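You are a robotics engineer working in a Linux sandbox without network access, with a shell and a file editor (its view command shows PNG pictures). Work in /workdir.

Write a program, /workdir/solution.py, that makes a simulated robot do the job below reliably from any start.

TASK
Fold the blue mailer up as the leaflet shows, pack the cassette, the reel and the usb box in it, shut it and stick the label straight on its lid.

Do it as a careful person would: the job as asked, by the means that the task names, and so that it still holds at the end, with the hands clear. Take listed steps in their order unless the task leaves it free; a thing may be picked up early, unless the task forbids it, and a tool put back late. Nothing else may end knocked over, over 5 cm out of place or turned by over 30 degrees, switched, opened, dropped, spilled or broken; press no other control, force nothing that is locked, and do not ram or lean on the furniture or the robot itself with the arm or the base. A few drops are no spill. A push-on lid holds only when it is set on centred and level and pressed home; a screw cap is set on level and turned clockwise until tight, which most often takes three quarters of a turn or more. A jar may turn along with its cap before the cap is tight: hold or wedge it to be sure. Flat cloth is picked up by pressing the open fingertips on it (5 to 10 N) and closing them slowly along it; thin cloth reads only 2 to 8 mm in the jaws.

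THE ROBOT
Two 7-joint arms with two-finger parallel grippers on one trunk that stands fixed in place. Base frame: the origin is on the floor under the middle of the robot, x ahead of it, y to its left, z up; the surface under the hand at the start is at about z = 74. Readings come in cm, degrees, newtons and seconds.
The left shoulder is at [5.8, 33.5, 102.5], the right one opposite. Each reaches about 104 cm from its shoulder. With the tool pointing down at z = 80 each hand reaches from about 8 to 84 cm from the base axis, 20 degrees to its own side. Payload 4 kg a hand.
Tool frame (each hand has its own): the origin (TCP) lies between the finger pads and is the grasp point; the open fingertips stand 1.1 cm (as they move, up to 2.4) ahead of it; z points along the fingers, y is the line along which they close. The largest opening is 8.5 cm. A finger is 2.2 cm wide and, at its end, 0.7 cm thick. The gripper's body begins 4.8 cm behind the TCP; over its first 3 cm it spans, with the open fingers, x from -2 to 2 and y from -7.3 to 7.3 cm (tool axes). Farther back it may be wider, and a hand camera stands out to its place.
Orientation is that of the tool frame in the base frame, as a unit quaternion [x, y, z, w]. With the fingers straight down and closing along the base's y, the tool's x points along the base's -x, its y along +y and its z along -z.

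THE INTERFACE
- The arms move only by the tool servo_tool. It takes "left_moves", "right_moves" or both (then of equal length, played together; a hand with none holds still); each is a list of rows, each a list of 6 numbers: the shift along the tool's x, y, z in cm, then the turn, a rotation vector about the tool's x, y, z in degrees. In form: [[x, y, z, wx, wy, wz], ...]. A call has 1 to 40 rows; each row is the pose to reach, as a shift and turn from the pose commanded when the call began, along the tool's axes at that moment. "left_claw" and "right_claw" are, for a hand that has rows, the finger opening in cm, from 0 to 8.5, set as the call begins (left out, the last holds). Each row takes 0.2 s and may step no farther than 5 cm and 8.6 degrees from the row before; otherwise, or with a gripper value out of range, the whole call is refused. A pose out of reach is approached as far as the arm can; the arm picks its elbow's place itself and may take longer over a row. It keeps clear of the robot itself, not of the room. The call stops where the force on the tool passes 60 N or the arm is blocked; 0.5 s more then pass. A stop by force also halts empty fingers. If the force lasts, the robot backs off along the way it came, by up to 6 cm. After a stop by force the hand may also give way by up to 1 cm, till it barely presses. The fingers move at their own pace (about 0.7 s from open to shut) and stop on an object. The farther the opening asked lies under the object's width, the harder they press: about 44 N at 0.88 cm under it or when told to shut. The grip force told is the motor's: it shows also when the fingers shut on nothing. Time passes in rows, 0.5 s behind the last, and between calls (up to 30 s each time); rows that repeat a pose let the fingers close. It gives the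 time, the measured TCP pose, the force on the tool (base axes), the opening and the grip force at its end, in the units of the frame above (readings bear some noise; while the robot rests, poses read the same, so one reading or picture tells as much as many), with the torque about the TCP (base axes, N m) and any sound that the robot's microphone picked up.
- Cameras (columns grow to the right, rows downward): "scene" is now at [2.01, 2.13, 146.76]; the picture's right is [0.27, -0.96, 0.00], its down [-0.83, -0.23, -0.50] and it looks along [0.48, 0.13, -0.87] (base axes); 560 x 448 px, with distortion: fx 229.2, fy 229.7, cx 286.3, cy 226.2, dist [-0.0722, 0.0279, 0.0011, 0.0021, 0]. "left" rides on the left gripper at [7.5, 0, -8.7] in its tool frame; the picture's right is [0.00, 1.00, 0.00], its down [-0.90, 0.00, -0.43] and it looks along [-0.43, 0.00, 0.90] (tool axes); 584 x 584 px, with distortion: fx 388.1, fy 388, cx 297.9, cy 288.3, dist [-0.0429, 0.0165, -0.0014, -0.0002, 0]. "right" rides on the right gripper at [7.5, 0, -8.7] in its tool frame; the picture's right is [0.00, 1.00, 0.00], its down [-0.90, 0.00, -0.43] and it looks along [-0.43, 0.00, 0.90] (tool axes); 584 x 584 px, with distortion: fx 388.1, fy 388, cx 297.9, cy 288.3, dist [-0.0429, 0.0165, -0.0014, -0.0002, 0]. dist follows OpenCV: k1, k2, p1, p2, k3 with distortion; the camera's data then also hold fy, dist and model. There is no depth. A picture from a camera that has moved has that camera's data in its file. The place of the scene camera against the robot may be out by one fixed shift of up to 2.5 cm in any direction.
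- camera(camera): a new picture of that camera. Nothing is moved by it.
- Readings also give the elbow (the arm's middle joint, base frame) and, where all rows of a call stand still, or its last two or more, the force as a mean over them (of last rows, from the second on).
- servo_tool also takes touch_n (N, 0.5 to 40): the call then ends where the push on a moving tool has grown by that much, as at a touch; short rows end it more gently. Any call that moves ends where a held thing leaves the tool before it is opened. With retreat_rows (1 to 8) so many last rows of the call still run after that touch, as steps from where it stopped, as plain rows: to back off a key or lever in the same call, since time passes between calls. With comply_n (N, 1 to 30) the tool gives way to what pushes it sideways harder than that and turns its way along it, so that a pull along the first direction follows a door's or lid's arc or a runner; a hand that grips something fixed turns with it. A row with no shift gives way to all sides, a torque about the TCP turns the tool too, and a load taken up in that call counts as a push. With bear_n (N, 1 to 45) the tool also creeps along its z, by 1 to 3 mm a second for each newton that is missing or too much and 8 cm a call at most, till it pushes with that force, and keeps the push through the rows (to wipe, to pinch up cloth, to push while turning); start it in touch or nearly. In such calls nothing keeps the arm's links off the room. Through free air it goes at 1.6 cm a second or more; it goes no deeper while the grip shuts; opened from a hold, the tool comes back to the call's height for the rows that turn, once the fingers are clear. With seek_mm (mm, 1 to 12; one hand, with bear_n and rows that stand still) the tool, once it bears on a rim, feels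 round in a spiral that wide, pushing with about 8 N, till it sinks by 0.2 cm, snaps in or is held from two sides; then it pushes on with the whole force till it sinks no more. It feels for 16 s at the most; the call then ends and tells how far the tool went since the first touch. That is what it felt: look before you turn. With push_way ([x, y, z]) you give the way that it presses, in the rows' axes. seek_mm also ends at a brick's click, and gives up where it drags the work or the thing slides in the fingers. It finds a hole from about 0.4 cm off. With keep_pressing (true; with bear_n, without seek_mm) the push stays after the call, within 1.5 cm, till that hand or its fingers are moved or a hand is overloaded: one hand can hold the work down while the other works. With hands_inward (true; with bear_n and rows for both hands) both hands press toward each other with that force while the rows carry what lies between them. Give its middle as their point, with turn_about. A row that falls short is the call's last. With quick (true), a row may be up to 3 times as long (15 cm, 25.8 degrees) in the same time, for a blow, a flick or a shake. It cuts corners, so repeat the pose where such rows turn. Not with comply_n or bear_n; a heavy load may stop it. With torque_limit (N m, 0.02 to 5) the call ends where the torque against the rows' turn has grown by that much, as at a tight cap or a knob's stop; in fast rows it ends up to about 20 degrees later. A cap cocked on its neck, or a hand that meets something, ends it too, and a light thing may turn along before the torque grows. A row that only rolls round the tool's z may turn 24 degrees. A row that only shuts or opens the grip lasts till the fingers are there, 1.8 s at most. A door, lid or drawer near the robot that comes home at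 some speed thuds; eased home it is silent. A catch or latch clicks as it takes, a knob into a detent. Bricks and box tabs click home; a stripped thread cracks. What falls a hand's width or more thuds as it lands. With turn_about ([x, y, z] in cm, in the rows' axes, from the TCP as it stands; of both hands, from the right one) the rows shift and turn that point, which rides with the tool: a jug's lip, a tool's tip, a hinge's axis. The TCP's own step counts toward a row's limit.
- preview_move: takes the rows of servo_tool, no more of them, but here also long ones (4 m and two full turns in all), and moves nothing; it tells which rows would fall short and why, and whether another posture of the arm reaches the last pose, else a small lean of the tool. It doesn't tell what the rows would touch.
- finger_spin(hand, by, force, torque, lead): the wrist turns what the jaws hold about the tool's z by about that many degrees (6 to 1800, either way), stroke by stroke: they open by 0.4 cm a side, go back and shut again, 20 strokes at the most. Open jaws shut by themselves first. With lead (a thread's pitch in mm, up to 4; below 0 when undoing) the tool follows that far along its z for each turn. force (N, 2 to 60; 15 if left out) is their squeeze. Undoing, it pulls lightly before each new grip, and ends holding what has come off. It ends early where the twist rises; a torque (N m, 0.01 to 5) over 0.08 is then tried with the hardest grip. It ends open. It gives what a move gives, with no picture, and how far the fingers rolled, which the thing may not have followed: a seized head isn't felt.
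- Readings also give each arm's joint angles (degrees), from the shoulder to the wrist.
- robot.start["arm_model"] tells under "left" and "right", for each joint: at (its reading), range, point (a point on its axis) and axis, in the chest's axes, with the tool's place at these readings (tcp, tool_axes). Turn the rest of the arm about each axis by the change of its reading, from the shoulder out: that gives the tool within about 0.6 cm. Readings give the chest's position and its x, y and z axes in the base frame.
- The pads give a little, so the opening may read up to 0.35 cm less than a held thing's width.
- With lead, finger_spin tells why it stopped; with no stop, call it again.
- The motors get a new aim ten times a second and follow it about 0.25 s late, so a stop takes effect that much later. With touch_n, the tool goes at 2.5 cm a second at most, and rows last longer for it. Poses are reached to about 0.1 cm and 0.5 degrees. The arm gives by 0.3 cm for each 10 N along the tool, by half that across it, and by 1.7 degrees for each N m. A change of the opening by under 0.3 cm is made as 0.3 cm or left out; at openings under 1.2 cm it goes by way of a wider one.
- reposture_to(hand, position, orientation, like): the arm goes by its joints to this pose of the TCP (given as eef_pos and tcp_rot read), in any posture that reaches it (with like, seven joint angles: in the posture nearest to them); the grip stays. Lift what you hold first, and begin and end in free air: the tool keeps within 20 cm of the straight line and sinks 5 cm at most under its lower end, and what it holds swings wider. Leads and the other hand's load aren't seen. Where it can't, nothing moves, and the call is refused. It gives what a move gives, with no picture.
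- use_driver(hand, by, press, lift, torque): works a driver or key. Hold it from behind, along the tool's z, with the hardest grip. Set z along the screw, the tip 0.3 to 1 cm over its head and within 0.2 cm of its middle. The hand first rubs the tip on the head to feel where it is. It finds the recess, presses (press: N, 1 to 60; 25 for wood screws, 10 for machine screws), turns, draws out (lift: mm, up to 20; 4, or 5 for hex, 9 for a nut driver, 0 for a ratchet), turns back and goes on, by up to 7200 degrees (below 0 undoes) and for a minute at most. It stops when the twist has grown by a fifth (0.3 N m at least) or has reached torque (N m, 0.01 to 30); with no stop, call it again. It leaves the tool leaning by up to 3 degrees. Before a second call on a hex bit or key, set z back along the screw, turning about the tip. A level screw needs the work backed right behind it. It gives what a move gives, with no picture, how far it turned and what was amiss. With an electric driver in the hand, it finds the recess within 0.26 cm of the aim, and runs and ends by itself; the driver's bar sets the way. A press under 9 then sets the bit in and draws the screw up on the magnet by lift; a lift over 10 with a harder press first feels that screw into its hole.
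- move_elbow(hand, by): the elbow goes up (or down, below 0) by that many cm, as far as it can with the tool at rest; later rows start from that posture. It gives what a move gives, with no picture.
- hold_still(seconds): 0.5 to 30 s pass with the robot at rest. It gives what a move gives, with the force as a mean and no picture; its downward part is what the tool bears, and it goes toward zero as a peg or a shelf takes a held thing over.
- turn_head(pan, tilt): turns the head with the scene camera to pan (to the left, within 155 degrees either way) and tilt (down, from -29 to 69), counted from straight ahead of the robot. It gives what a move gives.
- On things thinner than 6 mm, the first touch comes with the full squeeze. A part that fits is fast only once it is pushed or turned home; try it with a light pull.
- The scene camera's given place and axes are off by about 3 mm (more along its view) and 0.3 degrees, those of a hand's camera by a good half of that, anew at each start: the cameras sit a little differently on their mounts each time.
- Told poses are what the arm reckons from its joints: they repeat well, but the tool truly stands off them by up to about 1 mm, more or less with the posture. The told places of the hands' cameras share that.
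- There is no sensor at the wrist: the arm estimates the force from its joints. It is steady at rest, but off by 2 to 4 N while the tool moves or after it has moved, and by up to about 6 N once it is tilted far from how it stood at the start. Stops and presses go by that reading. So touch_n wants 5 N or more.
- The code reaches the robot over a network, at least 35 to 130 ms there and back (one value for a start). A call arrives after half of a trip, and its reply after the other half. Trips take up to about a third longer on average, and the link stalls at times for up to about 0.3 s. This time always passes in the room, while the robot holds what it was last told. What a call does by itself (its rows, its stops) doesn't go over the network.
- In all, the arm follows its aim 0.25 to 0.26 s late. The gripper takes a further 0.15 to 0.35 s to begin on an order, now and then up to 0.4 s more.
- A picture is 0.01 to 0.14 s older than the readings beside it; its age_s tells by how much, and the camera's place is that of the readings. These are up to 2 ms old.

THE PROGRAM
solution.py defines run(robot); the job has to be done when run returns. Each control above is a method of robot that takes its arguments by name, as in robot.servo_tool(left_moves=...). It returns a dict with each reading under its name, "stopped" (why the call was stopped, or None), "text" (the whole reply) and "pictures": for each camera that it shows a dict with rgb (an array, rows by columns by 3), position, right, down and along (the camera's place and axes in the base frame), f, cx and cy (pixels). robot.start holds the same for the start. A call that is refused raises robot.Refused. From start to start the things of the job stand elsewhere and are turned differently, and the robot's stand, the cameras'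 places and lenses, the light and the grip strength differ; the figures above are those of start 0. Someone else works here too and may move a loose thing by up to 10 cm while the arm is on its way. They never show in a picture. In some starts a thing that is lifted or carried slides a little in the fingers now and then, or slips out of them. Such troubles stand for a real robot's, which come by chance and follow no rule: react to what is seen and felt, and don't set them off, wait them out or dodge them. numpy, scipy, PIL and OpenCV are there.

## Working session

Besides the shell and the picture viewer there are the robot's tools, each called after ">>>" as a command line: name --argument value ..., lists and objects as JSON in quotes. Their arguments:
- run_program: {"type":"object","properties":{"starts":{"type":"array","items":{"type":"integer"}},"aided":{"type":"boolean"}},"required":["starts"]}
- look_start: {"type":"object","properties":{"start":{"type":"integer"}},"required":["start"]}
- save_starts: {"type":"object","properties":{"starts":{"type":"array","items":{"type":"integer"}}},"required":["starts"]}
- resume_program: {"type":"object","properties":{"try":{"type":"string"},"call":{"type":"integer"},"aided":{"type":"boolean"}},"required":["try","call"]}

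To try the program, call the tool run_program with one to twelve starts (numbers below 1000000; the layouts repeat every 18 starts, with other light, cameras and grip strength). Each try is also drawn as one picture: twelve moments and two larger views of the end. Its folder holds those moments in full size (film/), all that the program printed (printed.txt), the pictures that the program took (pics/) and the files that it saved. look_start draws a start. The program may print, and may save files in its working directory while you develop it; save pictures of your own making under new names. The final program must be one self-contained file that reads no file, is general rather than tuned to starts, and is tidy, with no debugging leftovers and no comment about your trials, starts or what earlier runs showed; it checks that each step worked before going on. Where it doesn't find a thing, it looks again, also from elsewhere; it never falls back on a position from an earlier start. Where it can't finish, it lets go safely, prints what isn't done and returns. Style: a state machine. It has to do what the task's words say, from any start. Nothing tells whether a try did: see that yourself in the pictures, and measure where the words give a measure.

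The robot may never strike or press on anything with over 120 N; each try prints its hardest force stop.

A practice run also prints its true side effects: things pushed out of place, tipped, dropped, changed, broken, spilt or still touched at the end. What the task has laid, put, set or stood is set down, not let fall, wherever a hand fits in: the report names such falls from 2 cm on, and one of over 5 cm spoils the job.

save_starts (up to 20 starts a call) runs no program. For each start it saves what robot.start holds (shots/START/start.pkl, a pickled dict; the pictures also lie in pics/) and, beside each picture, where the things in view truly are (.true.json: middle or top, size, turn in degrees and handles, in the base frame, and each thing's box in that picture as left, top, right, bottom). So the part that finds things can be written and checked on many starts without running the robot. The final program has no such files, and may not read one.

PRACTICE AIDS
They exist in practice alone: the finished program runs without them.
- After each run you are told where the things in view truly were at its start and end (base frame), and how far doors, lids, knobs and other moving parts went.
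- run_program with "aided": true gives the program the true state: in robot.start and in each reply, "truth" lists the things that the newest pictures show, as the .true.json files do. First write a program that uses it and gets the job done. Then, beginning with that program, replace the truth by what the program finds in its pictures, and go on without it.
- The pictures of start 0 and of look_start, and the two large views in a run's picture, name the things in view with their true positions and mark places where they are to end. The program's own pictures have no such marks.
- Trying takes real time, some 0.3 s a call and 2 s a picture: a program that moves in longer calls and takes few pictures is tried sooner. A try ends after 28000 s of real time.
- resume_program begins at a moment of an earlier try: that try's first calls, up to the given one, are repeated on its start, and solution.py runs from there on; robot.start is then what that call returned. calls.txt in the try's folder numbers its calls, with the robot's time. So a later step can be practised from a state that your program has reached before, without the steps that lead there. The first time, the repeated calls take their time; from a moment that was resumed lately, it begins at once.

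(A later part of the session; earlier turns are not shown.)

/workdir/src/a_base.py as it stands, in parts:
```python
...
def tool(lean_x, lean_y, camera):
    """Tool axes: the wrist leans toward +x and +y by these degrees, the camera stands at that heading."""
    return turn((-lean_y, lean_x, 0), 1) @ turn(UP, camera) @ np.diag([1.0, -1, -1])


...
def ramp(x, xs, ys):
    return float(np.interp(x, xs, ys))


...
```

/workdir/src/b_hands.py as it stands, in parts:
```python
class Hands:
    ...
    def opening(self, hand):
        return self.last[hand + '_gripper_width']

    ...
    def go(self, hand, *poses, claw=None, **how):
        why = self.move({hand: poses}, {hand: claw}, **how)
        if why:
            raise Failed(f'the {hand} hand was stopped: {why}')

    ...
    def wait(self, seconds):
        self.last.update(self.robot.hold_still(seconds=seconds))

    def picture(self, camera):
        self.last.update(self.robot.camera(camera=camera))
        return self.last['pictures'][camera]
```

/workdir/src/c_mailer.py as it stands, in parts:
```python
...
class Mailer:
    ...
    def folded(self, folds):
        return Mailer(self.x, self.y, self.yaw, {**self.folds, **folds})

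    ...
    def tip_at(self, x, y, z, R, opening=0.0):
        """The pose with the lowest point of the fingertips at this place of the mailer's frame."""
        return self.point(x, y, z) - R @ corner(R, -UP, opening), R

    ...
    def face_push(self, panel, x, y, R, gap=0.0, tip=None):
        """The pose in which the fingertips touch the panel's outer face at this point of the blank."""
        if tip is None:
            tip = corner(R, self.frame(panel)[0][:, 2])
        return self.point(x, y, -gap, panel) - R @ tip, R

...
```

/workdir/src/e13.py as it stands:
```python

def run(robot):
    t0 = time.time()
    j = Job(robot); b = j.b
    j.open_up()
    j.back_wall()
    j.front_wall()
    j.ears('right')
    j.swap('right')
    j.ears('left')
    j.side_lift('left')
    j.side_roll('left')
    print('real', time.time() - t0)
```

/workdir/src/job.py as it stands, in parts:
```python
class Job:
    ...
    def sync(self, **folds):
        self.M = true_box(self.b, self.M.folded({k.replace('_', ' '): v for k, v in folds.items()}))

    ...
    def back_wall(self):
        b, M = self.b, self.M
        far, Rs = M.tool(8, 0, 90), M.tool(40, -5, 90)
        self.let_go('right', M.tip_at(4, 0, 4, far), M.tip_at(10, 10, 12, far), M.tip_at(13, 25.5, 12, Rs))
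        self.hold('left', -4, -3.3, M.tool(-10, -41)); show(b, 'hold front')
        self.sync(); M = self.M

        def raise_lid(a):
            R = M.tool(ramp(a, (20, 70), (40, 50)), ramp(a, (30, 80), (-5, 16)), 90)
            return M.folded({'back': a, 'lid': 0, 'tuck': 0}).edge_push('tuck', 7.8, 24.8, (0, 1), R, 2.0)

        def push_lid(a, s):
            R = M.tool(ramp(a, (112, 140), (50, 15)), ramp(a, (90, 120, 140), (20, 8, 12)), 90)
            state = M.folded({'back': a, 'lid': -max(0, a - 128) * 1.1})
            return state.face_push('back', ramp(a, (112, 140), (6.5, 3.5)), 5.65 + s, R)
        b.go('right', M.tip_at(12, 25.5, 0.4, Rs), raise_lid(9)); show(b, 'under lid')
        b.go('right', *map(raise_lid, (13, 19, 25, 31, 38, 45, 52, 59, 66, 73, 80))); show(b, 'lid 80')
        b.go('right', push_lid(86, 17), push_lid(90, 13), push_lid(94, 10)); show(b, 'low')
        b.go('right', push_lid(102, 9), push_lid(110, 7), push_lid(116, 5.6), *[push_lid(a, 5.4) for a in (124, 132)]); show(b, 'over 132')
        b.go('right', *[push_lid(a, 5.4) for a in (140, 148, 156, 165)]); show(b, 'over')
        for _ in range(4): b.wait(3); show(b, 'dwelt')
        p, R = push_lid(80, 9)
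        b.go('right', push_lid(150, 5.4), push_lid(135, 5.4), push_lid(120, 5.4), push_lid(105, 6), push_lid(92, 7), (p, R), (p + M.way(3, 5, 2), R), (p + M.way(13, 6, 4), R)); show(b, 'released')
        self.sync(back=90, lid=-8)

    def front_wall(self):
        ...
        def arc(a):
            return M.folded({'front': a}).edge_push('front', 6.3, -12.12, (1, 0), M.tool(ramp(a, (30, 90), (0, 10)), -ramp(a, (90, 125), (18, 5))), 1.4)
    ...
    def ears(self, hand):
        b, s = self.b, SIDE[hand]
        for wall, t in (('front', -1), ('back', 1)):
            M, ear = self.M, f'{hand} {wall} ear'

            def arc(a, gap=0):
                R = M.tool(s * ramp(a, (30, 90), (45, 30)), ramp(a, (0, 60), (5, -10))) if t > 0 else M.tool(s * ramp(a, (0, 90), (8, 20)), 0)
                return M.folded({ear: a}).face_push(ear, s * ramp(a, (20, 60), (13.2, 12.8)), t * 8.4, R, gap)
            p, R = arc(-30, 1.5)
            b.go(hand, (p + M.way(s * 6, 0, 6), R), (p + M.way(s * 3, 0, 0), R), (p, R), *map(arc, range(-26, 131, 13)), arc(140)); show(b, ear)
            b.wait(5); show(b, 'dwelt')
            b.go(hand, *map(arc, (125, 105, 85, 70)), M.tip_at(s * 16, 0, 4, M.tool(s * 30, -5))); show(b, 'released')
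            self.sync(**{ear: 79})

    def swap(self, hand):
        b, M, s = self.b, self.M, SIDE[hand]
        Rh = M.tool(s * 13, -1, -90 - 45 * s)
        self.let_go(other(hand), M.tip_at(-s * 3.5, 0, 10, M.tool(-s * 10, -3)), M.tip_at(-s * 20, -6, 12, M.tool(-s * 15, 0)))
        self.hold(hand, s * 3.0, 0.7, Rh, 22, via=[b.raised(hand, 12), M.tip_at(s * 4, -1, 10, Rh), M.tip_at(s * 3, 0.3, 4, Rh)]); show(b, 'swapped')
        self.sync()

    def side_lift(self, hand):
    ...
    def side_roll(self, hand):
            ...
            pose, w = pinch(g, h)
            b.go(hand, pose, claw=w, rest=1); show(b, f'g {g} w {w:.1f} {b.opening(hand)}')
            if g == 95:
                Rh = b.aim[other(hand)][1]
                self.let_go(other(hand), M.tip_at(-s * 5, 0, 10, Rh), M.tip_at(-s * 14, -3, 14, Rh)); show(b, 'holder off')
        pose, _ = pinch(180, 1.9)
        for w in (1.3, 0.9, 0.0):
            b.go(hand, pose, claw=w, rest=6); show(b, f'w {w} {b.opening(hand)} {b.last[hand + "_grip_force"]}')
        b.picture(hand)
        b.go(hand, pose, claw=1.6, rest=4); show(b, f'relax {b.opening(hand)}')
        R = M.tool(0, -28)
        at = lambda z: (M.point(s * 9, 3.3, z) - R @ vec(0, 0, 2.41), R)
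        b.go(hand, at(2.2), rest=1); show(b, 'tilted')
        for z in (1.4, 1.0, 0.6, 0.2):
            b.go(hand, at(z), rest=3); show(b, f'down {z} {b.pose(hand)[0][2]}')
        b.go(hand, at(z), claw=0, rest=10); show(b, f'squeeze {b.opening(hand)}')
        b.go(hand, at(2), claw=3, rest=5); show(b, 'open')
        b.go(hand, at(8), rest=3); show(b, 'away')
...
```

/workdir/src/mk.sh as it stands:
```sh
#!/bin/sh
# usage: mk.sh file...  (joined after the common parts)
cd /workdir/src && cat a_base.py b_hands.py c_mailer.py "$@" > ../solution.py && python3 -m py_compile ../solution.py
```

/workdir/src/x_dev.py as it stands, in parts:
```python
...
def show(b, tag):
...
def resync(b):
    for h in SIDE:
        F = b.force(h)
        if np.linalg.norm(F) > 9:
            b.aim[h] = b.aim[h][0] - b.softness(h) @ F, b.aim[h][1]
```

```bash
cd /workdir/runs/027_start6; cut -c1-170 printed.txt | head -70; ls pics
```

```text
10 hold back:  | 45.4,0.3,-84.5 t0 | lF[-1,0,0]L[-1,0,1] rF[4,0,24]L[3,-1,25] 
12 pry:  | 45.4,0.3,-84.5 t0 | lF[-13,0,4]L[-12,-1,1] rF[4,0,24]L[3,-1,25] 
15 lift: back=40 front=8 RO=3 | 46.8,0.5,-84.6 t40 | lF[-6,0,3]L[-6,1,2] rF[5,0,24]L[4,-1,25] 
18 under: back=11 front=1 LO=2 RO=2 | 45.5,0.4,-84.8 t11 | lF[-4,0,0]L[-1,0,0] rF[4,1,25]L[3,-1,25] 
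22 hold base: back=12 front=22 RO=1 | 45.8,0.5,-87.0 t0 | lF[-4,0,-1]L[0,0,-2] rF[1,1,22]L[1,2,19] 
24 front 50: back=12 front=44 RO=1 | 45.8,0.5,-87.0 t0 | lF[-8,0,1]L[-4,0,1] rF[2,1,22]L[1,2,19] 
26 front free: back=12 front=19 RO=1 | 45.8,0.5,-87.0 t0 | lF[-2,0,1]L[-1,1,1] rF[1,0,22]L[1,2,19] 
32 hold front: back=12 front=19 | 45.8,0.5,-86.9 t0 | lF[0,2,20]L[0,0,18] rF[0,0,2]L[-1,-1,1] 
34 under lid: back=12 front=19 | 45.8,0.5,-86.9 t0 | lF[1,2,20]L[0,0,18] rF[2,0,2]L[-1,-1,1] 
37 lid 80: back=74 front=19 lid=10 | 45.8,0.5,-86.3 t0 | lF[1,2,21]L[0,0,18] rF[3,0,2]L[-1,-1,-1] 
38 low: back=92 front=19 lid=6 | 45.8,0.5,-86.4 t0 | lF[0,2,21]L[0,0,18] rF[4,0,2]L[0,-1,-2] 
40 over 132: back=131 front=19 lid=1 | 45.8,0.5,-86.4 t0 | lF[1,2,20]L[0,0,18] rF[3,-2,2]L[1,-2,-2] 
42 over: back=145 front=19 LBE=-20 lid=-20 RBE=-20 | 45.8,0.5,-86.4 t0 | lF[0,2,20]L[0,0,18] rF[14,-4,21]L[14,-5,22] 
46 dwelt: back=153 front=19 LBE=-50 lid=-32 RBE=-50 | 45.7,0.5,-86.6 t0 | lF[0,2,21]L[-1,0,18] rF[11,-3,13]L[10,-4,13] 
49 dwelt: back=154 front=19 LBE=-56 lid=-34 RBE=-56 | 45.7,0.5,-86.6 t0 | lF[0,2,21]L[-1,0,18] rF[10,-2,12]L[10,-4,10] 
53 dwelt: back=155 front=19 LBE=-58 lid=-36 RBE=-58 | 45.7,0.5,-86.9 t0 | lF[-1,2,21]L[-1,0,18] rF[10,-2,11]L[9,-4,9] 
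56 dwelt: back=155 front=19 LBE=-60 lid=-36 RBE=-60 | 45.7,0.5,-86.9 t0 | lF[-1,3,21]L[-2,0,19] rF[10,-2,11]L[9,-3,8] 
60 released: back=90 front=19 LBE=-32 lid=-16 RW=2 | 45.7,0.5,-86.9 t0 | lF[0,3,21]L[-2,1,19] rF[0,-1,2]L[1,0,0] 
72 hold: back=90 front=18 LBE=-32 lid=-16 RBE=-32 | 45.7,0.5,-86.9 t0 | lF[3,1,22]L[1,0,21] rF[-1,0,1]L[1,-1,1] 
78 front over: back=88 front=150 LBE=-32 LFE=-33 lid=-16 RBE=-32 RFE=-33 | 46.2,0.6,-84.8 t0 | lF[5,1,20]L[4,1,20] rF[-12,-12,24]L[-13,-16,25] 
81 dwelt: back=88 front=158 LBE=-32 LFE=-68 lid=-16 RBE=-32 RFE=-68 | 46.2,0.6,-84.8 t0 | lF[5,1,20]L[4,1,20] rF[-2,-7,10]L[-2,-7,9] 
85 dwelt: back=88 front=158 LBE=-32 LFE=-69 lid=-16 RBE=-32 RFE=-69 | 46.2,0.6,-84.8 t0 | lF[4,1,20]L[4,1,20] rF[-2,-7,10]L[-2,-7,9] 
88 dwelt: back=88 front=158 LBE=-32 LFE=-69 lid=-16 RBE=-32 RFE=-69 | 46.2,0.6,-84.7 t0 | lF[5,1,19]L[4,1,20] rF[-2,-7,10]L[-2,-7,8] 
92 dwelt: back=88 front=158 LBE=-32 LFE=-69 lid=-16 RBE=-32 RFE=-69 | 46.2,0.6,-84.7 t0 | lF[5,1,20]L[3,1,20] rF[-2,-7,10]L[-2,-7,8] 
95 released: back=88 front=94 LBE=-32 LFE=-39 lid=-16 RBE=-32 RFE=-39 | 46.2,0.6,-84.7 t0 | lF[4,1,20]L[3,1,20] rF[0,0,2]L[1,-2,2] 
99 right front ear: back=88 front=89 LBE=-32 lid=-16 RBE=-32 RFE=134 RW=1 | 46.2,0.6,-84.5 t0 | lF[4,1,20]L[4,1,20] rF[2,-2,2]L[0,-2,1] 
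105 dwelt: back=88 front=89 LBE=-32 lid=-16 RBE=-32 RFE=134 RW=1 | 46.2,0.6,-84.5 t0 | lF[4,1,20]L[3,1,20] rF[2,-2,1]L[0,-2,2] 
107 released: back=88 front=89 LBE=-32 RBE=-32 RFE=78 RW=1 | 46.2,0.6,-84.6 t0 | lF[4,2,21]L[3,1,20] rF[2,0,2]L[-1,-1,1] 
112 right back ear: back=85 front=89 LBE=-32 lid=-16 RBE=135 RFE=78 RW=1 | 46.2,0.6,-84.5 t0 | lF[4,1,20]L[4,1,20] rF[-1,-1,1]L[0,-2,2] 
117 dwelt: back=85 front=89 LBE=-32 lid=-16 RBE=134 RFE=78 RW=1 | 46.2,0.6,-84.5 t0 | lF[4,1,20]L[4,1,20] rF[-1,0,1]L[0,-2,2] 
119 released: back=84 front=89 LBE=-32 RBE=78 RFE=78 RW=1 | 46.2,0.6,-84.6 t0 | lF[4,1,20]L[4,1,20] rF[2,0,0]L[-1,-2,2] 
126 swapped: back=84 front=89 LBE=-32 LFE=-39 lid=-16 RBE=78 RFE=78 RW=1 | 46.1,0.7,-84.5 t0 | lF[2,0,1]L[-1,0,2] rF[1,-1,20]L[1,-1,19] 
130 left front ear: back=84 front=91 LBE=-32 LFE=139 lid=-16 RBE=78 RFE=78 | 46.1,0.7,-84.5 t0 | lF[2,1,0]L[0,1,1] rF[1,-2,20]L[1,-1,19] 
136 dwelt: back=84 front=90 LBE=-32 LFE=139 lid=-16 RBE=78 RFE=78 | 46.1,0.7,-84.5 t0 | lF[2,2,0]L[0,0,2] rF[1,-2,21]L[1,-1,19] 
138 released: back=84 front=89 LBE=-32 LFE=81 RBE=78 RFE=78 | 46.1,0.7,-84.5 t0 | lF[0,2,-1]L[0,-1,1] rF[1,-2,22]L[1,-1,19] 
143 left back ear: back=85 front=89 LBE=138 LFE=81 RBE=78 RFE=78 | 46.1,0.6,-84.5 t0 | lF[-2,3,0]L[0,1,1] rF[1,-1,21]L[1,-1,19] 
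148 dwelt: back=85 front=89 LBE=138 LFE=81 RBE=78 RFE=78 | 46.1,0.6,-84.5 t0 | lF[-2,3,0]L[0,1,1] rF[1,-2,21]L[1,-1,19] 
151 released: back=84 front=89 LBE=80 LFE=81 RBE=78 RFE=78 | 46.1,0.7,-84.5 t0 | lF[0,-1,0]L[1,-1,-1] rF[1,-2,21]L[1,-1,19] 
157 pry: back=84 front=89 LBE=80 lid=-16 RBE=78 RFE=78 | 46.1,0.7,-84.5 t0 | lF[1,13,9]L[0,12,3] rF[2,-2,20]L[1,-1,19] 
160 lifted: back=84 front=89 LBE=80 LI=39 LT=14 lid=-16 RBE=78 RFE=78 | 46.2,0.4,-84.2 t0 | lF[-6,7,5]L[-2,6,1] rF[1,-2,20]L[0,-4,20] 
161 free: back=84 front=89 LBE=80 LFE=81 LI=15 lid=-16 RBE=78 RFE=78 | 46.2,0.5,-84.3 t0 | lF[1,0,0]L[0,-1,-1] rF[1,-3,21]L[0,-4,20] 
165 under: back=84 front=89 LBE=80 LFE=81 LI=14 RBE=77 RFE=78 | 46.2,0.2,-84.3 t0 | lF[-3,13,4]L[-2,11,0] rF[1,-6,22]L[1,-6,20] 
166 up 32: back=84 front=88 LBE=80 LFE=81 LI=31 LO=29 LT=11 RBE=77 RFE=78 | 46.2,0.1,-84.4 t0 | lF[-1,6,-1]L[0,0,-1] rF[1,-6,20]L[1,-6,20] 
169 up 72: back=82 front=86 LBE=86 LFE=87 LI=28 LO=74 LT=9 RBE=77 RFE=78 | 46.2,0.2,-84.3 t0 | lF[0,4,1]L[1,-1,-1] rF[1,-6,21]L[1,-6,20] 
170 free: back=82 front=86 LBE=80 LFE=81 LI=17 LT=2 lid=-16 RBE=77 RFE=78 | 46.3,-0.2,-84.2 t0 | lF[1,1,0]L[1,-1,-1] rF[1,-6,21]L[1,-6,20] 
173 push 60: back=80 front=84 LBE=84 LFE=86 LI=22 LO=67 LT=5 RBE=77 RFE=78 | 46.2,0.1,-84.3 t0 | lF[0,3,-1]L[1,-1,-2] rF[1,-6,20]L[1,-6,20] 
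174 push 87: back=80 front=84 LBE=90 LFE=90 LI=36 LO=90 LT=14 RBE=77 RFE=78 | 46.2,0.2,-84.3 t0 | lF[2,6,-1]L[1,0,-1] rF[1,-6,20]L[1,-6,20] 
175 g 65 w 6.9 6.91: back=80 front=84 LBE=90 LFE=90 LI=42 LO=90 LT=23 RBE=77 RFE=78 | 46.2,0.2,-84.3 t0 | lF[-2,5,0]L[0,-1,0] rF[1,-6,21]L[1,-6,20] 
176 g 80 w 6.4 6.43: back=80 front=84 LBE=90 LFE=90 LI=52 LO=90 LT=28 RBE=77 RFE=78 | 46.2,0.2,-84.3 t0 | lF[0,5,2]L[1,-1,-1] rF[1,-6,21]L[1,-6,20] 
178 g 95 w 5.9 5.95: back=80 front=84 LBE=90 LFE=90 LI=67 LO=90 LT=28 RBE=77 RFE=78 | 46.2,0.2,-84.3 t0 | lF[2,0,3]L[0,0,0] rF[1,-6,21]L[1,-6,20] 
181 holder off: back=80 front=84 LBE=89 LFE=90 LI=68 LO=90 LT=28 lid=-16 RW=1 | 46.2,0.2,-84.4 t0 | lF[1,1,2]L[0,-1,-1] rF[-1,-1,1]L[1,0,1] 
182 g 110 w 5.3 5.36: back=80 front=84 LBE=90 LFE=90 LI=83 LO=90 LT=28 lid=-16 RW=1 | 46.2,-0.1,-84.3 t0 | lF[1,3,3]L[1,0,-1] rF[-1,-2,0]L[1,0,0] 
184 g 125 w 4.7 4.67: back=80 front=84 LBE=90 LFE=90 LI=99 LO=90 LT=28 lid=-16 RW=1 | 46.2,-0.2,-84.3 t0 | lF[-1,-1,3]L[0,-2,-1] rF[-1,-2,1]L[1,0,0] 
185 g 140 w 3.9 3.97: back=80 front=84 LBE=89 LFE=89 LI=114 LO=88 LT=26 lid=-16 RW=1 | 46.2,-0.1,-84.4 t0 | lF[-1,-1,2]L[0,-2,-2] rF[-1,-2,1]L[1,0,0] 
187 g 155 w 2.9 2.75: back=81 front=84 LBE=90 LFE=90 LI=128 LO=90 LT=27 RFE=77 RW=1 | 46.2,0.1,-84.3 t0 | lF[-1,0,1]L[0,-1,-2] rF[-1,-2,1]L[1,0,0] 
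188 g 168 w 1.9 1.95: back=81 front=84 LBE=90 LFE=90 LI=121 LO=90 LT=45 RFE=77 RW=1 | 46.2,0.1,-84.3 t0 | lF[-2,-1,1]L[1,-2,-2] rF[-1,-2,1]L[1,0,0] 
191 w 1.3 1.31 2.8: back=81 front=85 LBE=90 LFE=90 LI=122 LO=90 LT=53 RFE=77 RW=1 | 46.2,0.3,-84.2 t0 | lF[0,-1,-1]L[1,0,-3] rF[-1,-2,1]L[1,0,0] 
194 w 0.9 1.09 7.4: back=81 front=85 LBE=90 LFE=90 LI=122 LO=90 LT=55 RFE=77 RW=1 | 46.1,0.2,-84.3 t0 | lF[0,-1,1]L[0,0,-1] rF[-1,-2,1]L[1,0,0] 
196 w 0.0 0.91 34.4: back=81 front=85 LBE=90 LFE=90 LI=122 LO=90 LT=58 RFE=77 RW=1 | 46.2,0.1,-84.1 t0 | lF[0,-1,1]L[0,0,-1] rF[-1,-2,1]L[1,0,0] 
198 relax 1.63: back=81 front=85 LBE=90 LFE=90 LI=118 LO=90 LT=52 RFE=77 RW=1 | 46.1,0.4,-84.4 t0 | lF[0,-1,1]L[0,0,-1] rF[-1,-2,1]L[1,0,0] 
200 tilted: back=81 front=85 LBE=90 LFE=90 LI=121 LO=90 LT=50 lid=-17 RFE=77 | 48.3,0.7,-87.2 t0 | lF[-2,-1,2]L[0,0,0] rF[-1,-2,1]L[1,0,0] 
201 down 1.4 77.53: back=81 front=85 LBE=90 LFE=90 LI=121 LO=90 LT=52 lid=-17 RFE=77 | 48.5,0.7,-86.3 t0 | lF[-2,-1,2]L[0,-1,0] rF[-1,-2,1]L[1,0,0] 
203 down 1.0 77.4: back=81 front=85 LBE=90 LFE=90 LI=120 LO=90 LT=52 lid=-17 RFE=77 | 48.5,0.6,-86.1 t0 | lF[-4,0,10]L[-1,0,6] rF[-1,-2,1]L[0,0,1] 
204 down 0.6 77.35: back=81 front=85 LBE=90 LFE=90 LI=120 LO=90 LT=53 lid=-17 RFE=77 | 48.5,0.6,-86.2 t0 | lF[-6,-1,18]L[-3,1,14] rF[-1,-2,1]L[0,0,1] 
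205 down 0.2 77.33: back=81 front=85 LBE=90 LFE=90 LI=118 LO=90 LT=55 lid=-17 RFE=77 | 48.6,0.6,-86.1 t0 | lF[-7,0,25]L[-5,3,23] rF[-1,-2,1]L[0,0,1] 
209 squeeze 0.91: back=81 front=85 LBE=90 LFE=90 LI=120 LO=90 LT=59 lid=-17 RFE=77 | 48.9,0.5,-85.1 t1 | lF[-6,2,27]L[-3,5,21] rF[-1,-2,1]L[0,0,1] 
210 open: back=81 front=85 LBE=89 LFE=89 LI=113 LO=89 LT=47 lid=-17 RFE=77 | 48.8,1.2,-84.1 t2 | lF[-1,-2,-2]L[-1,0,0] rF[-1,-3,1]L[1,0,0] 
212 away: back=81 front=85 LBE=89 LFE=89 LI=111 LO=89 LT=46 lid=-17 RFE=77 | 48.5,1.2,-87.4 t14 | lF[-2,0,1]L[0,0,0] rF[-1,-2,1]L[1,0,0] 
real 458.89687275886536
000_left.json
000_left.png
000_right.json
000_right.png
000_scene.json
000_scene.png
102_left.json
102_left.png
114_scene.json
114_scene.png
115_left.json
115_left.png
```

View /workdir/runs/027_start6/pics/102_left.png

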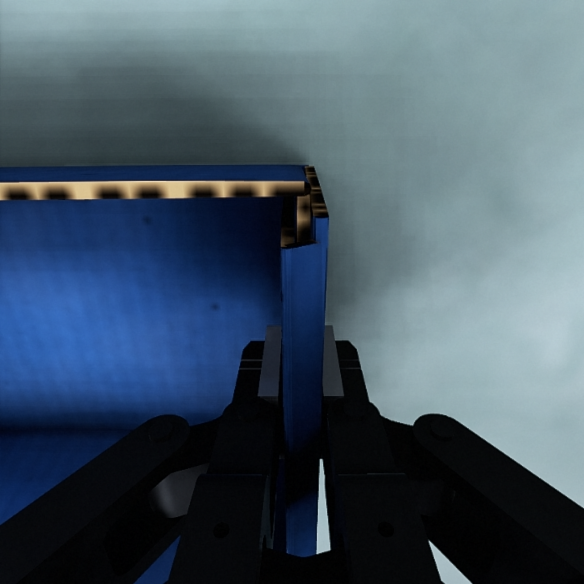

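```bash
cd /workdir/runs/027_start6; tail -32 calls.txt | cut -c1-150
```

```text
57 160.8 s servo_tool
58 164.9 s servo_tool
59 166.5 s servo_tool
60 169.0 s servo_tool
61 170.4 s servo_tool
62 171.7 s servo_tool
63 173.1 s servo_tool
64 174.0 s servo_tool
65 175.2 s servo_tool
66 176.3 s servo_tool
67 178.0 s servo_tool
68 180.9 s servo_tool
69 182.5 s servo_tool
70 183.8 s servo_tool
71 185.3 s servo_tool
72 186.7 s servo_tool
73 188.5 s servo_tool
74 191.2 s servo_tool
75 194.0 s servo_tool
76 196.3 s servo_tool
77 196.4 s camera
78 198.2 s servo_tool
79 199.9 s servo_tool
80 201.3 s servo_tool
81 202.6 s servo_tool
82 204.0 s servo_tool
83 205.3 s servo_tool
84 208.7 s servo_tool
85 210.4 s servo_tool
86 212.0 s servo_tool
87 212.0 s camera
88 212.1 s camera
```

```bash
cd /workdir/runs; for r in 016_start9 016_start27 016_start45; do echo $r; cut -c1-140 $r/printed.txt | tail -8; done; sed -n 1,60p 027_start6/calls.txt | awk '{printf "%s:%s ", $1,$2}'
```

```text
016_start9
  22.5 off back 0.0 front 1.1 tipz 6.00 lag [-0.02  0.01 -0.  ] F [ 0.2  0.7 -2.1]
  25.7 push back 0.0 front 1.1 tipz -0.01 lag [-0.76 -0.21  0.19] F [-13.3  -1.9   6.9]
  27.3 lift 26 back 23.3 front 7.1 tipz 7.69 lag [-0.48  0.06 -0.07] F [-6.7  0.7 -0.7]
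  28.3 wait back 23.3 front 7.1 tipz 7.69 lag [-0.47  0.05 -0.07] F [-6.5  0.7 -0.7]
  29.4 wait back 23.3 front 7.1 tipz 7.70 lag [-0.46  0.04 -0.06] F [-6.5  0.7 -0.7]
  30.5 wait back 23.5 front 7.1 tipz 7.70 lag [-0.43 -0.02 -0.06] F [-6.1  0.2 -0.6]
  31.6 off back 3.8 front 0.3 tipz 6.04 lag [-0.09  0.02  0.04] F [ 0.5 -0.8 -2.1]
real 56.415396213531494
016_start27
  22.5 off back 0.0 front 1.1 tipz 6.03 lag [-0.05  0.02  0.03] F [0.2 1.8 0.6]
  25.7 push back -0.0 front 1.1 tipz -0.04 lag [-0.86 -0.2   0.16] F [-14.3   0.4   8.3]
  27.2 lift 26 back 23.1 front 8.0 tipz 7.69 lag [-0.52 -0.04 -0.07] F [-6.2  2.3  2.2]
  28.3 wait back 23.2 front 8.0 tipz 7.70 lag [-0.51 -0.03 -0.06] F [-6.1  2.4  2.5]
  29.4 wait back 23.2 front 8.0 tipz 7.70 lag [-0.51 -0.03 -0.06] F [-6.1  2.3  2.3]
  30.4 wait back 23.2 front 8.0 tipz 7.71 lag [-0.5  -0.03 -0.05] F [-6.1  2.3  2.5]
  31.4 off back 3.8 front 0.3 tipz 5.99 lag [-0.02  0.05 -0.01] F [-1.2  1.2  0.2]
real 59.23152256011963
016_start45
  22.2 off back 0.0 front 1.1 tipz 6.04 lag [-0.05 -0.    0.04] F [ 0.6  0.7 -0.4]
  25.3 push back 0.0 front 1.0 tipz 0.01 lag [-0.67 -0.17  0.21] F [-12.3  -0.6   6.6]
  26.9 lift 26 back 23.2 front 7.1 tipz 7.72 lag [-0.46  0.01 -0.04] F [-6.5  1.8  0.5]
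  27.9 wait back 23.3 front 7.1 tipz 7.73 lag [-0.46  0.01 -0.03] F [-6.5  1.8  0.2]
  29.0 wait back 23.3 front 7.1 tipz 7.74 lag [-0.45  0.01 -0.02] F [-6.5  1.8  0.3]
  30.0 wait back 23.3 front 7.1 tipz 7.74 lag [-0.45  0.01 -0.02] F [-6.6  1.8  0.3]
  31.1 off back 3.8 front 0.3 tipz 6.06 lag [-0.06  0.03  0.06] F [2.  0.3 1.3]
real 58.6998872756958
1:5.0 2:7.3 3:8.3 4:9.6 5:10.6 6:11.9 7:14.9 8:18.1 9:19.8 10:20.6 11:21.9 12:23.5 13:26.5 14:29.8 15:30.9 16:32.2 17:33.8 18:37.3 19:38.4 20:40.4 21:41.9 22:45.5 23:49.0 24:52.6 25:56.1 26:59.5 27:65.6 28:67.9 29:70.1 30:70.8 31:72.2 32:77.5 33:81.1 34:84.6 35:88.2 36:91.7 37:94.7 38:99.4 39:105.0 40:106.9 41:111.5 42:117.1 43:119.0 44:121.6 45:124.7 46:126.1 47:130.4 48:136.0 49:137.9 50:142.6 51:148.1 52:150.6 53:154.8 54:155.7 55:157.1 56:159.8 57:160.8 58:164.9 59:166.5 60:169.0 
```

```bash
cd /workdir/src; cat > e15.py <<'E'

def run(robot):
    j = Job(robot); b = j.b; resync(b)
    j.sync(back=81, front=85, lid=-16, left_outer=90, left_top=53, left_inner=122, left_back_ear=90, left_front_ear=90, right_back_ear=77, right_front_ear=77)
    M = j.M; show(b, 'start')
    R = M.tool(55, 22, 90)
    push = lambda a, l, gap=0: M.folded({'back': a, 'lid': l}).face_push('lid', 6, 20, R, gap)
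    b.go('right', M.tip_at(20, -2, 16, M.tool(20, 0, 180)), M.tip_at(22, 8, 15, M.tool(40, 10, 90)), M.tip_at(19, 14, 14, R), push(81, -16, 2)); show(b, 'behind')
    for a, l in ((84, -13), (87, -10), (90, -7), (92, -5)):
        b.go('right', push(a, l), rest=3); show(b, f'push {a}')
    p = b.aim['left']
    for w in (1.0, 0.0):
        b.go('left', p, claw=w, rest=8); show(b, f'w {w} {b.opening("left")}')
    b.wait(6); show(b, 'dwelt')
    print(b.last['text'][-300:])
E
./mk.sh x_dev.py job.py e15.py; cd /tmp; python3 /workdir/src/fake.py 46.2 0.3 -84.3 | cut -c1-260 | head -20
```

```text
10 push 84: r:right wing/link+ 0.3, r:tuck/link- -0.1[6.1,10.0,13.2]
11 push 87: r:right wing/link+ 0.2[5.9,8.9,13.8], r:tuck/link- 0.0[5.9,8.9,13.8]
13 push 90: r:right wing/link+ 0.1[5.6,7.8,14.4]
```

>>> resume_program --try "027_start6" --call 74 --aided true

```text
start 6: the program ran to its end; ended at 217 s after 8 calls; force stops 0; side effects: tm mailer lid is still touched; tm mailer left side is still touched; tm mailer left inner is still touched; picture: runs/028_start6/film.png
truly, at the start (base frame, cm): blue mailer middle [45.4, 0.3, 74.1], turned -85.0 degrees; cassette middle [76.5, -14.7, 74.8], turned -70.0 degrees; blue mailer inside top [45.8, 0.3, 74.3], turned -85.0 degrees; reel middle [45.3, -29.3, 74.8], turned -78.0 degrees; usb box middle [64.8, -19.9, 74.8], turned 152.0 degrees; label middle [50.0, 43.0, 81.5], turned -73.0 degrees; blue mailer left back ear middle [53.0, 12.6, 74.1], turned to 0.0 degrees (shut 90.0, open 0.0); blue mailer left outer wall middle [44.2, 12.9, 74.1], turned to -0.0 degrees (shut 90.0, open 0.0); blue mailer left wall top middle [43.8, 16.4, 74.1], turned to 0.0 degrees (shut 90.0, open 0.0);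 blue mailer left lid wing middle [61.9, 12.6, 74.1], turned to 0.0 degrees (shut 90.0, open 0.0); blue mailer left inner wall middle [43.5, 19.9, 74.1], turned to 0.0 degrees (shut 90.0, open 0.0); blue mailer back wall middle [54.2, 1.2, 74.1], turned to -0.0 degrees (shut 90.0, open 0.0); blue mailer right inner wall middle [47.2, -19.3, 74.1], turned to 0.0 degrees (shut 90.0, open 0.0); blue mailer lid middle [62.9, 2.0, 74.1], turned to -0.0 degrees (shut 90.0, open 0.0); blue mailer right wall top middle [46.9, -15.8, 74.1], turned to 0.0 degrees (shut 90.0, open 0.0); blue mailer left front ear middle [35.5, 10.9, 74.1], turned to -0.0 degrees (shut 90.0, open 0.0)
truly, at the end (base frame, cm): blue mailer middle [46.0, 0.0, 74.4], turned -86.0 degrees; cassette middle [76.5, -14.7, 74.8], turned -70.0 degrees; blue mailer inside top [46.4, 0.0, 74.6], turned -86.0 degrees; reel middle [45.3, -29.3, 74.8], turned -78.0 degrees; usb box middle [64.8, -19.9, 74.8], turned 152.0 degrees; label middle [50.0, 43.0, 81.5], turned -73.0 degrees; blue mailer left inner wall middle [45.2, 8.7, 78.1], turned to 119.3 degrees (shut 90.0, open 0.0); blue mailer left outer wall middle [45.2, 9.3, 77.7], turned to 90.4 degrees (shut 90.0, open 0.0); blue mailer left wall top middle [45.0, 8.9, 81.1], turned to 60.3 degrees (shut 90.0, open 0.0); blue mailer left back ear middle [48.8, 9.2, 78.0], turned to 89.9 degrees (shut 90.0, open 0.0); blue mailer left front ear middle [41.8, 8.7, 77.6], turned to 89.9 degrees (shut 90.0, open 0.0); blue mailer right lid wing middle [52.9, -10.1, 86.7], turned to 1.3 degrees (shut 90.0, open 0.0); blue mailer lid middle [52.2, 0.5, 86.7], turned to 5.6 degrees (shut 90.0, open 0.0); blue mailer tuck flap middle [52.1, 0.4, 95.1], turned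 to 0.6 degrees (shut 90.0, open 0.0); blue mailer left lid wing middle [51.4, 11.0, 86.7], turned to 0.2 degrees (shut 90.0, open 0.0); blue mailer back wall middle [51.9, 0.4, 78.0], turned to 81.8 degrees (shut 90.0, open 0.0)
truly, parts that move: blue mailer left back ear turns from 90 (shut) to 0 (open) degrees: 0 at the start, -59.7 to 138.1 on the way, 89.9 at the end; blue mailer left outer wall turns from 90 (shut) to 0 (open) degrees: -0 at the start, -0 to 90.4 on the way, 90.4 at the end; blue mailer left wall top turns from 90 (shut) to 0 (open) degrees: 0 at the start, -0.1 to 60.3 on the way, 60.3 at the end; blue mailer left lid wing turns from 90 (shut) to 0 (open) degrees: 0 at the start, 0 to 0.2 on the way, 0.2 at the end; blue mailer left inner wall turns from 90 (shut) to 0 (open) degrees: 0 at the start, 0 to 127.9 on the way, 119.3 at the end; blue mailer back wall turns from 90 (shut) to 0 (open) degrees: -0 at the start, -0 to 155.3 on the way, 81.8 at the end; blue mailer right inner wall turns from 90 (shut) to 0 (open) degrees: 0 at the start, 0 to 0 on the way, 0 at the end; blue mailer lid turns from 90 (shut) to 0 (open) degrees: -0 at the start, -36.1 to 9.6 on the way, 5.6 at the end
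191 start: back=81 front=85 LBE=90 LFE=90 LI=122 LO=90 LT=53 RFE=77 RW=1 | 46.2,0.3,-84.2 t0 | lF[0,-1,-1]L[0,0,0] rF[-1,-2,1]L[0,0,0] 
198 behind: back=81 front=85 LBE=90 LFE=90 LI=121 LO=90 LT=54 lid=-16 RW=1 | 46.2,0.3,-84.3 t0 | lF[0,-1,-1]L[0,0,0] rF[3,0,1]L[-2,-1,2] 
201 push 84: back=81 front=85 LBE=90 LFE=90 LI=121 LO=90 LT=55 lid=-12 RW=1 | 46.0,0.2,-85.3 t1 | lF[-1,-1,-1]L[-1,0,1] rF[2,-3,3]L[0,0,0] 
202 push 87: back=81 front=85 LBE=90 LFE=90 LI=120 LO=90 LT=56 lid=-8 RW=1 | 45.6,0.2,-86.9 t2 | lF[-2,-1,0]L[-1,0,2] rF[2,-1,0]L[-1,0,0] 
203 push 90: back=81 front=85 LBE=90 LFE=90 LI=120 LO=90 LT=57 lid=-4 RW=1 | 45.3,0.2,-88.8 t3 | lF[-2,-1,1]L[-2,0,3] rF[2,0,0]L[0,0,1] 
205 push 92: back=81 front=85 LBE=90 LFE=90 LI=120 LO=90 LT=58 lid=-1 RW=1 | 45.1,0.2,-89.9 t3 | lF[-2,-1,1]L[-2,0,3] rF[3,-1,2]L[-1,0,0] 
207 w 1.0 1.12: back=81 LBE=90 LFE=90 LI=119 LO=90 LT=60 lid=-1 RW=1 | 45.0,0.1,-90.4 t3 | lF[-1,1,0]L[-2,0,4] rF[3,-1,2]L[-1,0,0] 
210 w 0.0 0.96: back=82 LBE=90 LFE=90 LI=119 LO=90 LT=60 lid=6 RW=1 | 45.6,0.0,-86.8 t3 | lF[-1,-1,2]L[-1,-1,3] rF[3,0,2]L[-1,0,0] 
217 dwelt: back=82 LBE=90 LFE=90 LI=119 LO=90 LT=60 lid=6 RW=1 | 45.6,0.0,-86.5 t3 | lF[-1,-2,2]L[-1,-1,3] rF[3,0,2]L[-1,0,0] 
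 [-0.16, 0.04, 0.07]
right_gripper_width: 0.0
right_grip_force: 34.9
right_joint angles: [-9.0, 61.8, -26.2, 67.3, -32.5, 79.5, 10.6]
right_elbow: [42.39, -39.38, 122.6]
chest position: [-0.01, -0.03, 102.48]
chest axes: [[1.0, 0.0, 0.0], [0.0, 1.0, 0.0], [0.0, 0.0, 1.0]]
head pan, tilt: [5.9, 54.8]
```

```bash
cd /workdir/src; python3 - <<'E'
s=open('job.py').read()
s=s.replace("""        for _ in range(4): b.wait(3); show(b, 'dwelt')
        p, R = push_lid(80, 9)
        b.go('right', push_lid(150, 5.4),""","""        b.wait(3); show(b, 'dwelt')
        b.go('right', push_lid(171, 5.4), push_lid(177, 5.4)); show(b, 'over more')
        for _ in range(3): b.wait(3); show(b, 'dwelt')
        p, R = push_lid(80, 9)
        b.go('right', push_lid(165, 5.4), push_lid(150, 5.4),""")
s=s.replace("""        for _ in range(4): b.wait(3); show(b, 'dwelt')
        b.go('right', *map(arc, (150,""","""        b.wait(3); show(b, 'dwelt')
        b.go('right', arc(171)); show(b, 'over more')
        for _ in range(2): b.wait(3); show(b, 'dwelt')
        b.go('right', *map(arc, (160, 150,""")
s=s.replace("""R = M.tool(s * ramp(a, (30, 90), (45, 30)), ramp(a, (0, 60), (5, -10))) if t > 0 else M.tool(s * ramp(a, (0, 90), (8, 20)), 0)""",
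"""R = M.tool(s * ramp(a, (30, 90, 150), (45, 30, 22)), ramp(a, (0, 60, 150), (5, -10, -14))) if t > 0 else M.tool(s * ramp(a, (0, 90), (8, 20)), ramp(a, (100, 150), (0, 6)))""")
s=s.replace("""p, R = arc(-30, 1.5)""","""p, R = arc(-45, 1.5)""")
s=s.replace("""*map(arc, range(-26, 131, 13)), arc(140)); show(b, ear)
            b.wait(5); show(b, 'dwelt')
            b.go(hand, *map(arc, (125, 105, 85, 70)),""","""*map(arc, range(-39, 150, 13)), arc(156)); show(b, ear)
            b.wait(5); show(b, 'dwelt')
            b.go(hand, *map(arc, (140, 125, 105, 85, 70)),""")
s=s.replace("self.sync(**{ear: 79})","self.sync(**{ear: 89})")
s=s[:s.index("        b.picture(hand)\n        b.go(hand, pose, claw=1.6")]+"""        b.wait(3); show(b, 'squeezed')
        b.go(hand, pose, claw=3, rest=4); show(b, f'relax {b.opening(hand)}')
        b.picture(hand)
        self.sync(**{outer: 90, top: 90, inner: 90})
"""
open('job.py','w').write(s)
E
cat > e16.py <<'E'

def run(robot):
    j = Job(robot); b = j.b; resync(b)
    j.sync(front=19, back=12)
    j.back_wall()
    j.front_wall()
    j.ears('right')
    j.swap('right')
    j.ears('left')
    j.side_lift('left')
    j.side_roll('left')
E
./mk.sh x_dev.py job.py e13.py; cd /tmp; python3 /workdir/src/fake.py 45.8 0.5 -86 | cut -c1-260 | head -22;  cd /workdir/src; ./mk.sh x_dev.py job.py e16.py
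```

```text
21 under: l:pole/ 0.3
29 front free: h:pad-/link- 0.2, l:pole/ 0.0[-3.5,-15.0,3.6]
39 lid 80: r:tuck/link- 0.4
40 low: r:right wing/link+ 0.3
44 over: l:lid/box -0.1[-3.6,-2.7,0.0], l:lid/link- 0.2, l:tuck/body -0.1[-3.6,-2.7,0.0], l:tuck/box -0.1[-3.6,-2.7,0.0]
48 over more: l:lid/link+ -0.1[-3.6,-2.7,0.0], l:lid/link- -0.1[-3.6,-2.7,0.0]
60 released: l:lid/box -0.1[-3.6,-2.7,0.0], l:lid/link- 0.2, l:tuck/box -0.1[-3.6,-2.7,0.0], r:right wing/link+ 0.3, r:right wing/link- -0.1[6.3,8.4,8.7]
72 hold: l:left wing/box 0.1[-3.6,3.4,0.8], l:lid/box 0.1[-3.6,3.4,0.8]
77 front over: h:link-/link+ -0.2[-3.9,3.1,-0.6]
81 over more: h:link-/link+ -0.6[-3.9,3.1,-0.6]
90 released: h:link-/link+ 0.3
95 right front ear: r:right front ear/link+ 0.1[6.2,-2.9,2.5]
107 right back ear: r:right front ear/link+ -0.1[8.0,1.2,2.4], r:right front ear/link- -0.1[7.3,1.6,2.4]
114 released: r:right front ear/link+ 0.4, r:right front ear/link- 0.2[7.5,1.4,2.4]
121 swapped: r:lid/link+ 0.2
126 left front ear: h:link-/cam 0.2, l:left front ear/link- 0.1[-6.2,-2.9,2.5]
138 left back ear: l:left front ear/link+ -0.1[-7.3,1.6,2.4], l:left front ear/link- -0.1[-8.0,1.2,2.4]
145 released: l:left front ear/link+ 0.2[-7.5,1.4,2.4], l:left front ear/link- 0.4
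175 g 95 w 5.9 5.896515429141394: h:link-/vis 0.8
189 w 0.0 0.0 0: l:left back ear/link+ 0.3, l:left front ear/link+ 0.3, l:left inner/link- 0.0[-9.0,0.0,2.1], l:left outer/link+ 0.0[-9.0,0.0,2.1], l:left top/link- 0.3
real 21.0577392578125
```

>>> resume_program --try "027_start6" --call 13 --aided true

```text
start 6: the program ran to its end; ended at 203 s after 67 calls; force stops 0; side effects: tm mailer left side is still touched; tm mailer left inner is still touched; picture: runs/029_start6/film.png
truly, at the start (base frame, cm): blue mailer middle [45.4, 0.3, 74.1], turned -85.0 degrees; cassette middle [76.5, -14.7, 74.8], turned -70.0 degrees; blue mailer inside top [45.8, 0.3, 74.3], turned -85.0 degrees; reel middle [45.3, -29.3, 74.8], turned -78.0 degrees; usb box middle [64.8, -19.9, 74.8], turned 152.0 degrees; label middle [50.0, 43.0, 81.5], turned -73.0 degrees; blue mailer left back ear middle [53.0, 12.6, 74.1], turned to 0.0 degrees (shut 90.0, open 0.0); blue mailer left outer wall middle [44.2, 12.9, 74.1], turned to -0.0 degrees (shut 90.0, open 0.0); blue mailer left wall top middle [43.8, 16.4, 74.1], turned to 0.0 degrees (shut 90.0, open 0.0); blue mailer left lid wing middle [61.9, 12.6, 74.1], turned to 0.0 degrees (shut 90.0, open 0.0); blue mailer left inner wall middle [43.5, 19.9, 74.1], turned to 0.0 degrees (shut 90.0, open 0.0); blue mailer back wall middle [54.2, 1.2, 74.1], turned to -0.0 degrees (shut 90.0, open 0.0); blue mailer right inner wall middle [47.2, -19.3, 74.1], turned to 0.0 degrees (shut 90.0, open 0.0); blue mailer lid middle [62.9, 2.0, 74.1], turned to -0.0 degrees (shut 90.0, open 0.0); blue mailer right wall top middle [46.9, -15.8, 74.1], turned to 0.0 degrees (shut 90.0, open 0.0); blue mailer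 left front ear middle [35.5, 10.9, 74.1], turned to -0.0 degrees (shut 90.0, open 0.0)
truly, at the end (base frame, cm): blue mailer middle [45.8, 1.4, 74.1], turned -83.0 degrees; cassette middle [76.5, -14.7, 74.8], turned -70.0 degrees; blue mailer inside top [46.2, 1.4, 74.3], turned -83.0 degrees; reel middle [45.3, -29.3, 74.8], turned -78.0 degrees; label middle [50.0, 43.0, 81.5], turned -73.0 degrees; blue mailer left inner wall middle [44.9, 8.9, 78.2], turned to 108.2 degrees (shut 90.0, open 0.0); blue mailer left outer wall middle [44.7, 10.7, 77.4], turned to 89.0 degrees (shut 90.0, open 0.0); blue mailer left wall top middle [44.7, 10.5, 80.9], turned to 48.4 degrees (shut 90.0, open 0.0); blue mailer left front ear middle [41.4, 9.9, 77.4], turned to 89.7 degrees (shut 90.0, open 0.0); blue mailer front wall middle [40.0, 0.6, 77.4], turned to 85.9 degrees (shut 90.0, open 0.0); blue mailer back wall middle [51.9, 2.1, 77.4], turned to 81.6 degrees (shut 90.0, open 0.0); blue mailer left lid wing middle [53.8, 13.0, 85.4], turned to 0.5 degrees (shut 90.0, open 0.0); blue mailer right lid wing middle [56.4, -8.0, 85.4], turned to 1.1 degrees (shut 90.0, open 0.0); blue mailer lid middle [55.1, 2.5, 85.3], turned to -21.7 degrees (shut 90.0, open 0.0); blue mailer right front ear middle [43.6, -7.9, 77.4], turned to 92.6 degrees (shut 90.0, open 0.0); blue mailer right back ear middle [50.6, -7.3, 77.6], turned to 86.4 degrees (shut 90.0, open 0.0)
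truly, parts that move: blue mailer left back ear turns from 90 (shut) to 0 (open) degrees: 0 at the start, -74.8 to 153.8 on the way, 89.3 at the end; blue mailer left outer wall turns from 90 (shut) to 0 (open) degrees: -0 at the start, -0 to 90.5 on the way, 89 at the end; blue mailer left wall top turns from 90 (shut) to 0 (open) degrees: 0 at the start, 0 to 60.1 on the way, 48.4 at the end; blue mailer left lid wing turns from 90 (shut) to 0 (open) degrees: 0 at the start, 0 to 0.5 on the way, 0.5 at the end; blue mailer left inner wall turns from 90 (shut) to 0 (open) degrees: 0 at the start, 0 to 130.2 on the way, 108.2 at the end; blue mailer back wall turns from 90 (shut) to 0 (open) degrees: -0 at the start, -0 to 160 on the way, 81.6 at the end; blue mailer right inner wall turns from 90 (shut) to 0 (open) degrees: 0 at the start, 0 to 0 on the way, 0 at the end; blue mailer lid turns from 90 (shut) to 0 (open) degrees: -0 at the start, -44.5 to 9.9 on the way, -21.7 at the end
 t0 | lF[0,3,1]L[-1,1,0] rF[2,-3,18]L[1,-5,20] 
170 free: back=81 front=86 LBE=89 LFE=92 LI=18 LT=3 lid=-21 RBE=87 RFE=93 | 46.1,0.1,-82.3 t0 | lF[0,1,0]L[-2,0,0] rF[2,-3,18]L[1,-5,20] 
172 push 60: back=81 front=86 LBE=89 LFE=92 LI=22 LO=66 LT=6 RBE=87 RFE=93 | 46.0,0.5,-82.5 t0 | lF[-2,4,-1]L[-1,-1,-2] rF[2,-2,18]L[1,-5,20] 
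173 push 87: back=81 front=86 LBE=91 LFE=92 LI=36 LO=90 LT=14 RBE=87 RFE=93 | 46.0,0.6,-82.6 t0 | lF[0,4,2]L[-1,-1,0] rF[2,-2,16]L[1,-5,20] 
174 g 65 w 6.9 6.91: back=81 front=86 LBE=91 LFE=92 LI=42 LO=90 LT=22 RBE=87 RFE=93 | 46.0,0.5,-82.6 t0 | lF[0,4,1]L[0,0,1] rF[2,-2,16]L[1,-5,20] 
176 g 80 w 6.4 6.43: back=81 front=86 LBE=91 LFE=93 LI=56 LO=90 LT=24 RBE=87 RFE=93 | 46.0,0.5,-82.5 t0 | lF[0,2,2]L[-1,-1,1] rF[2,-2,17]L[1,-5,20] 
177 g 95 w 5.9 5.95: back=81 front=86 LBE=90 LFE=92 LI=71 LO=90 LT=24 RBE=87 RFE=93 | 46.0,0.5,-82.6 t0 | lF[0,2,2]L[0,-1,0] rF[2,-2,17]L[1,-5,20] 
180 holder off: back=81 front=86 LBE=90 LFE=92 LI=72 LO=90 LT=24 lid=-21 RW=1 | 46.0,0.5,-82.4 t0 | lF[0,1,1]L[0,-1,0] rF[2,0,0]L[4,1,4] 
181 g 110 w 5.3 5.36: back=81 front=86 LBE=90 LFE=92 LI=87 LO=90 LT=23 lid=-21 RW=1 | 46.0,0.5,-82.6 t0 | lF[0,3,3]L[0,-1,0] rF[0,-1,0]L[4,1,4] 
182 g 125 w 4.7 4.67: back=81 front=86 LBE=90 LFE=92 LI=103 LO=90 LT=22 lid=-21 RW=1 | 46.0,0.3,-82.6 t0 | lF[0,1,3]L[1,-1,0] rF[0,-1,0]L[4,1,4] 
183 g 140 w 3.9 4.0: back=81 front=86 LBE=89 LFE=92 LI=117 LO=88 LT=22 lid=-21 RW=1 | 46.0,0.4,-82.7 t0 | lF[0,-1,2]L[1,0,0] rF[0,-1,0]L[4,1,4] 
184 g 155 w 2.9 2.85: back=81 front=86 LBE=90 LFE=91 LI=130 LO=90 LT=23 lid=-21 RW=1 | 46.0,0.6,-82.5 t0 | lF[-1,0,4]L[0,1,1] rF[0,-1,0]L[4,1,4] 
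185 g 168 w 1.9 1.92: back=81 front=86 LBE=90 LFE=90 LI=125 LO=90 LT=41 RFE=93 RW=1 | 46.1,0.4,-82.5 t0 | lF[-1,-2,3]L[1,-2,1] rF[0,-1,0]L[4,1,4] 
188 w 1.3 2.32 0.8: back=81 front=86 LBE=90 LFE=90 LI=119 LO=90 LT=44 RFE=93 RW=1 | 45.9,1.1,-82.6 t0 | lF[-1,0,0]L[0,-1,-2] rF[0,-1,0]L[4,1,4] 
190 w 0.9 0.91 7.3: back=82 front=86 LBE=90 LFE=90 LI=121 LO=90 LT=59 RFE=93 RW=1 | 46.0,0.4,-82.6 t0 | lF[-1,-1,1]L[0,-1,-2] rF[0,-1,0]L[4,1,4] 
197 w 0.0 0.91 7.2: back=82 front=86 LBE=90 LFE=90 LI=120 LO=90 LT=60 RFE=93 RW=1 | 46.0,0.5,-82.4 t0 | lF[-1,-1,1]L[0,-1,-2] rF[0,-1,0]L[4,1,4] 
201 squeezed: back=82 front=86 LBE=90 LFE=90 LI=120 LO=90 LT=60 RFE=93 RW=1 | 46.0,0.5,-82.4 t0 | lF[-1,-1,1]L[0,-1,-2] rF[0,-1,0]L[4,1,4] 
203 relax 3.01: back=82 front=86 LBE=89 LFE=90 LI=108 LO=89 LT=48 lid=-22 RW=1 | 45.8,1.4,-82.9 t0 | lF[0,-1,2]L[0,-2,-2] rF[0,-1,0]L[4,1,4]
```

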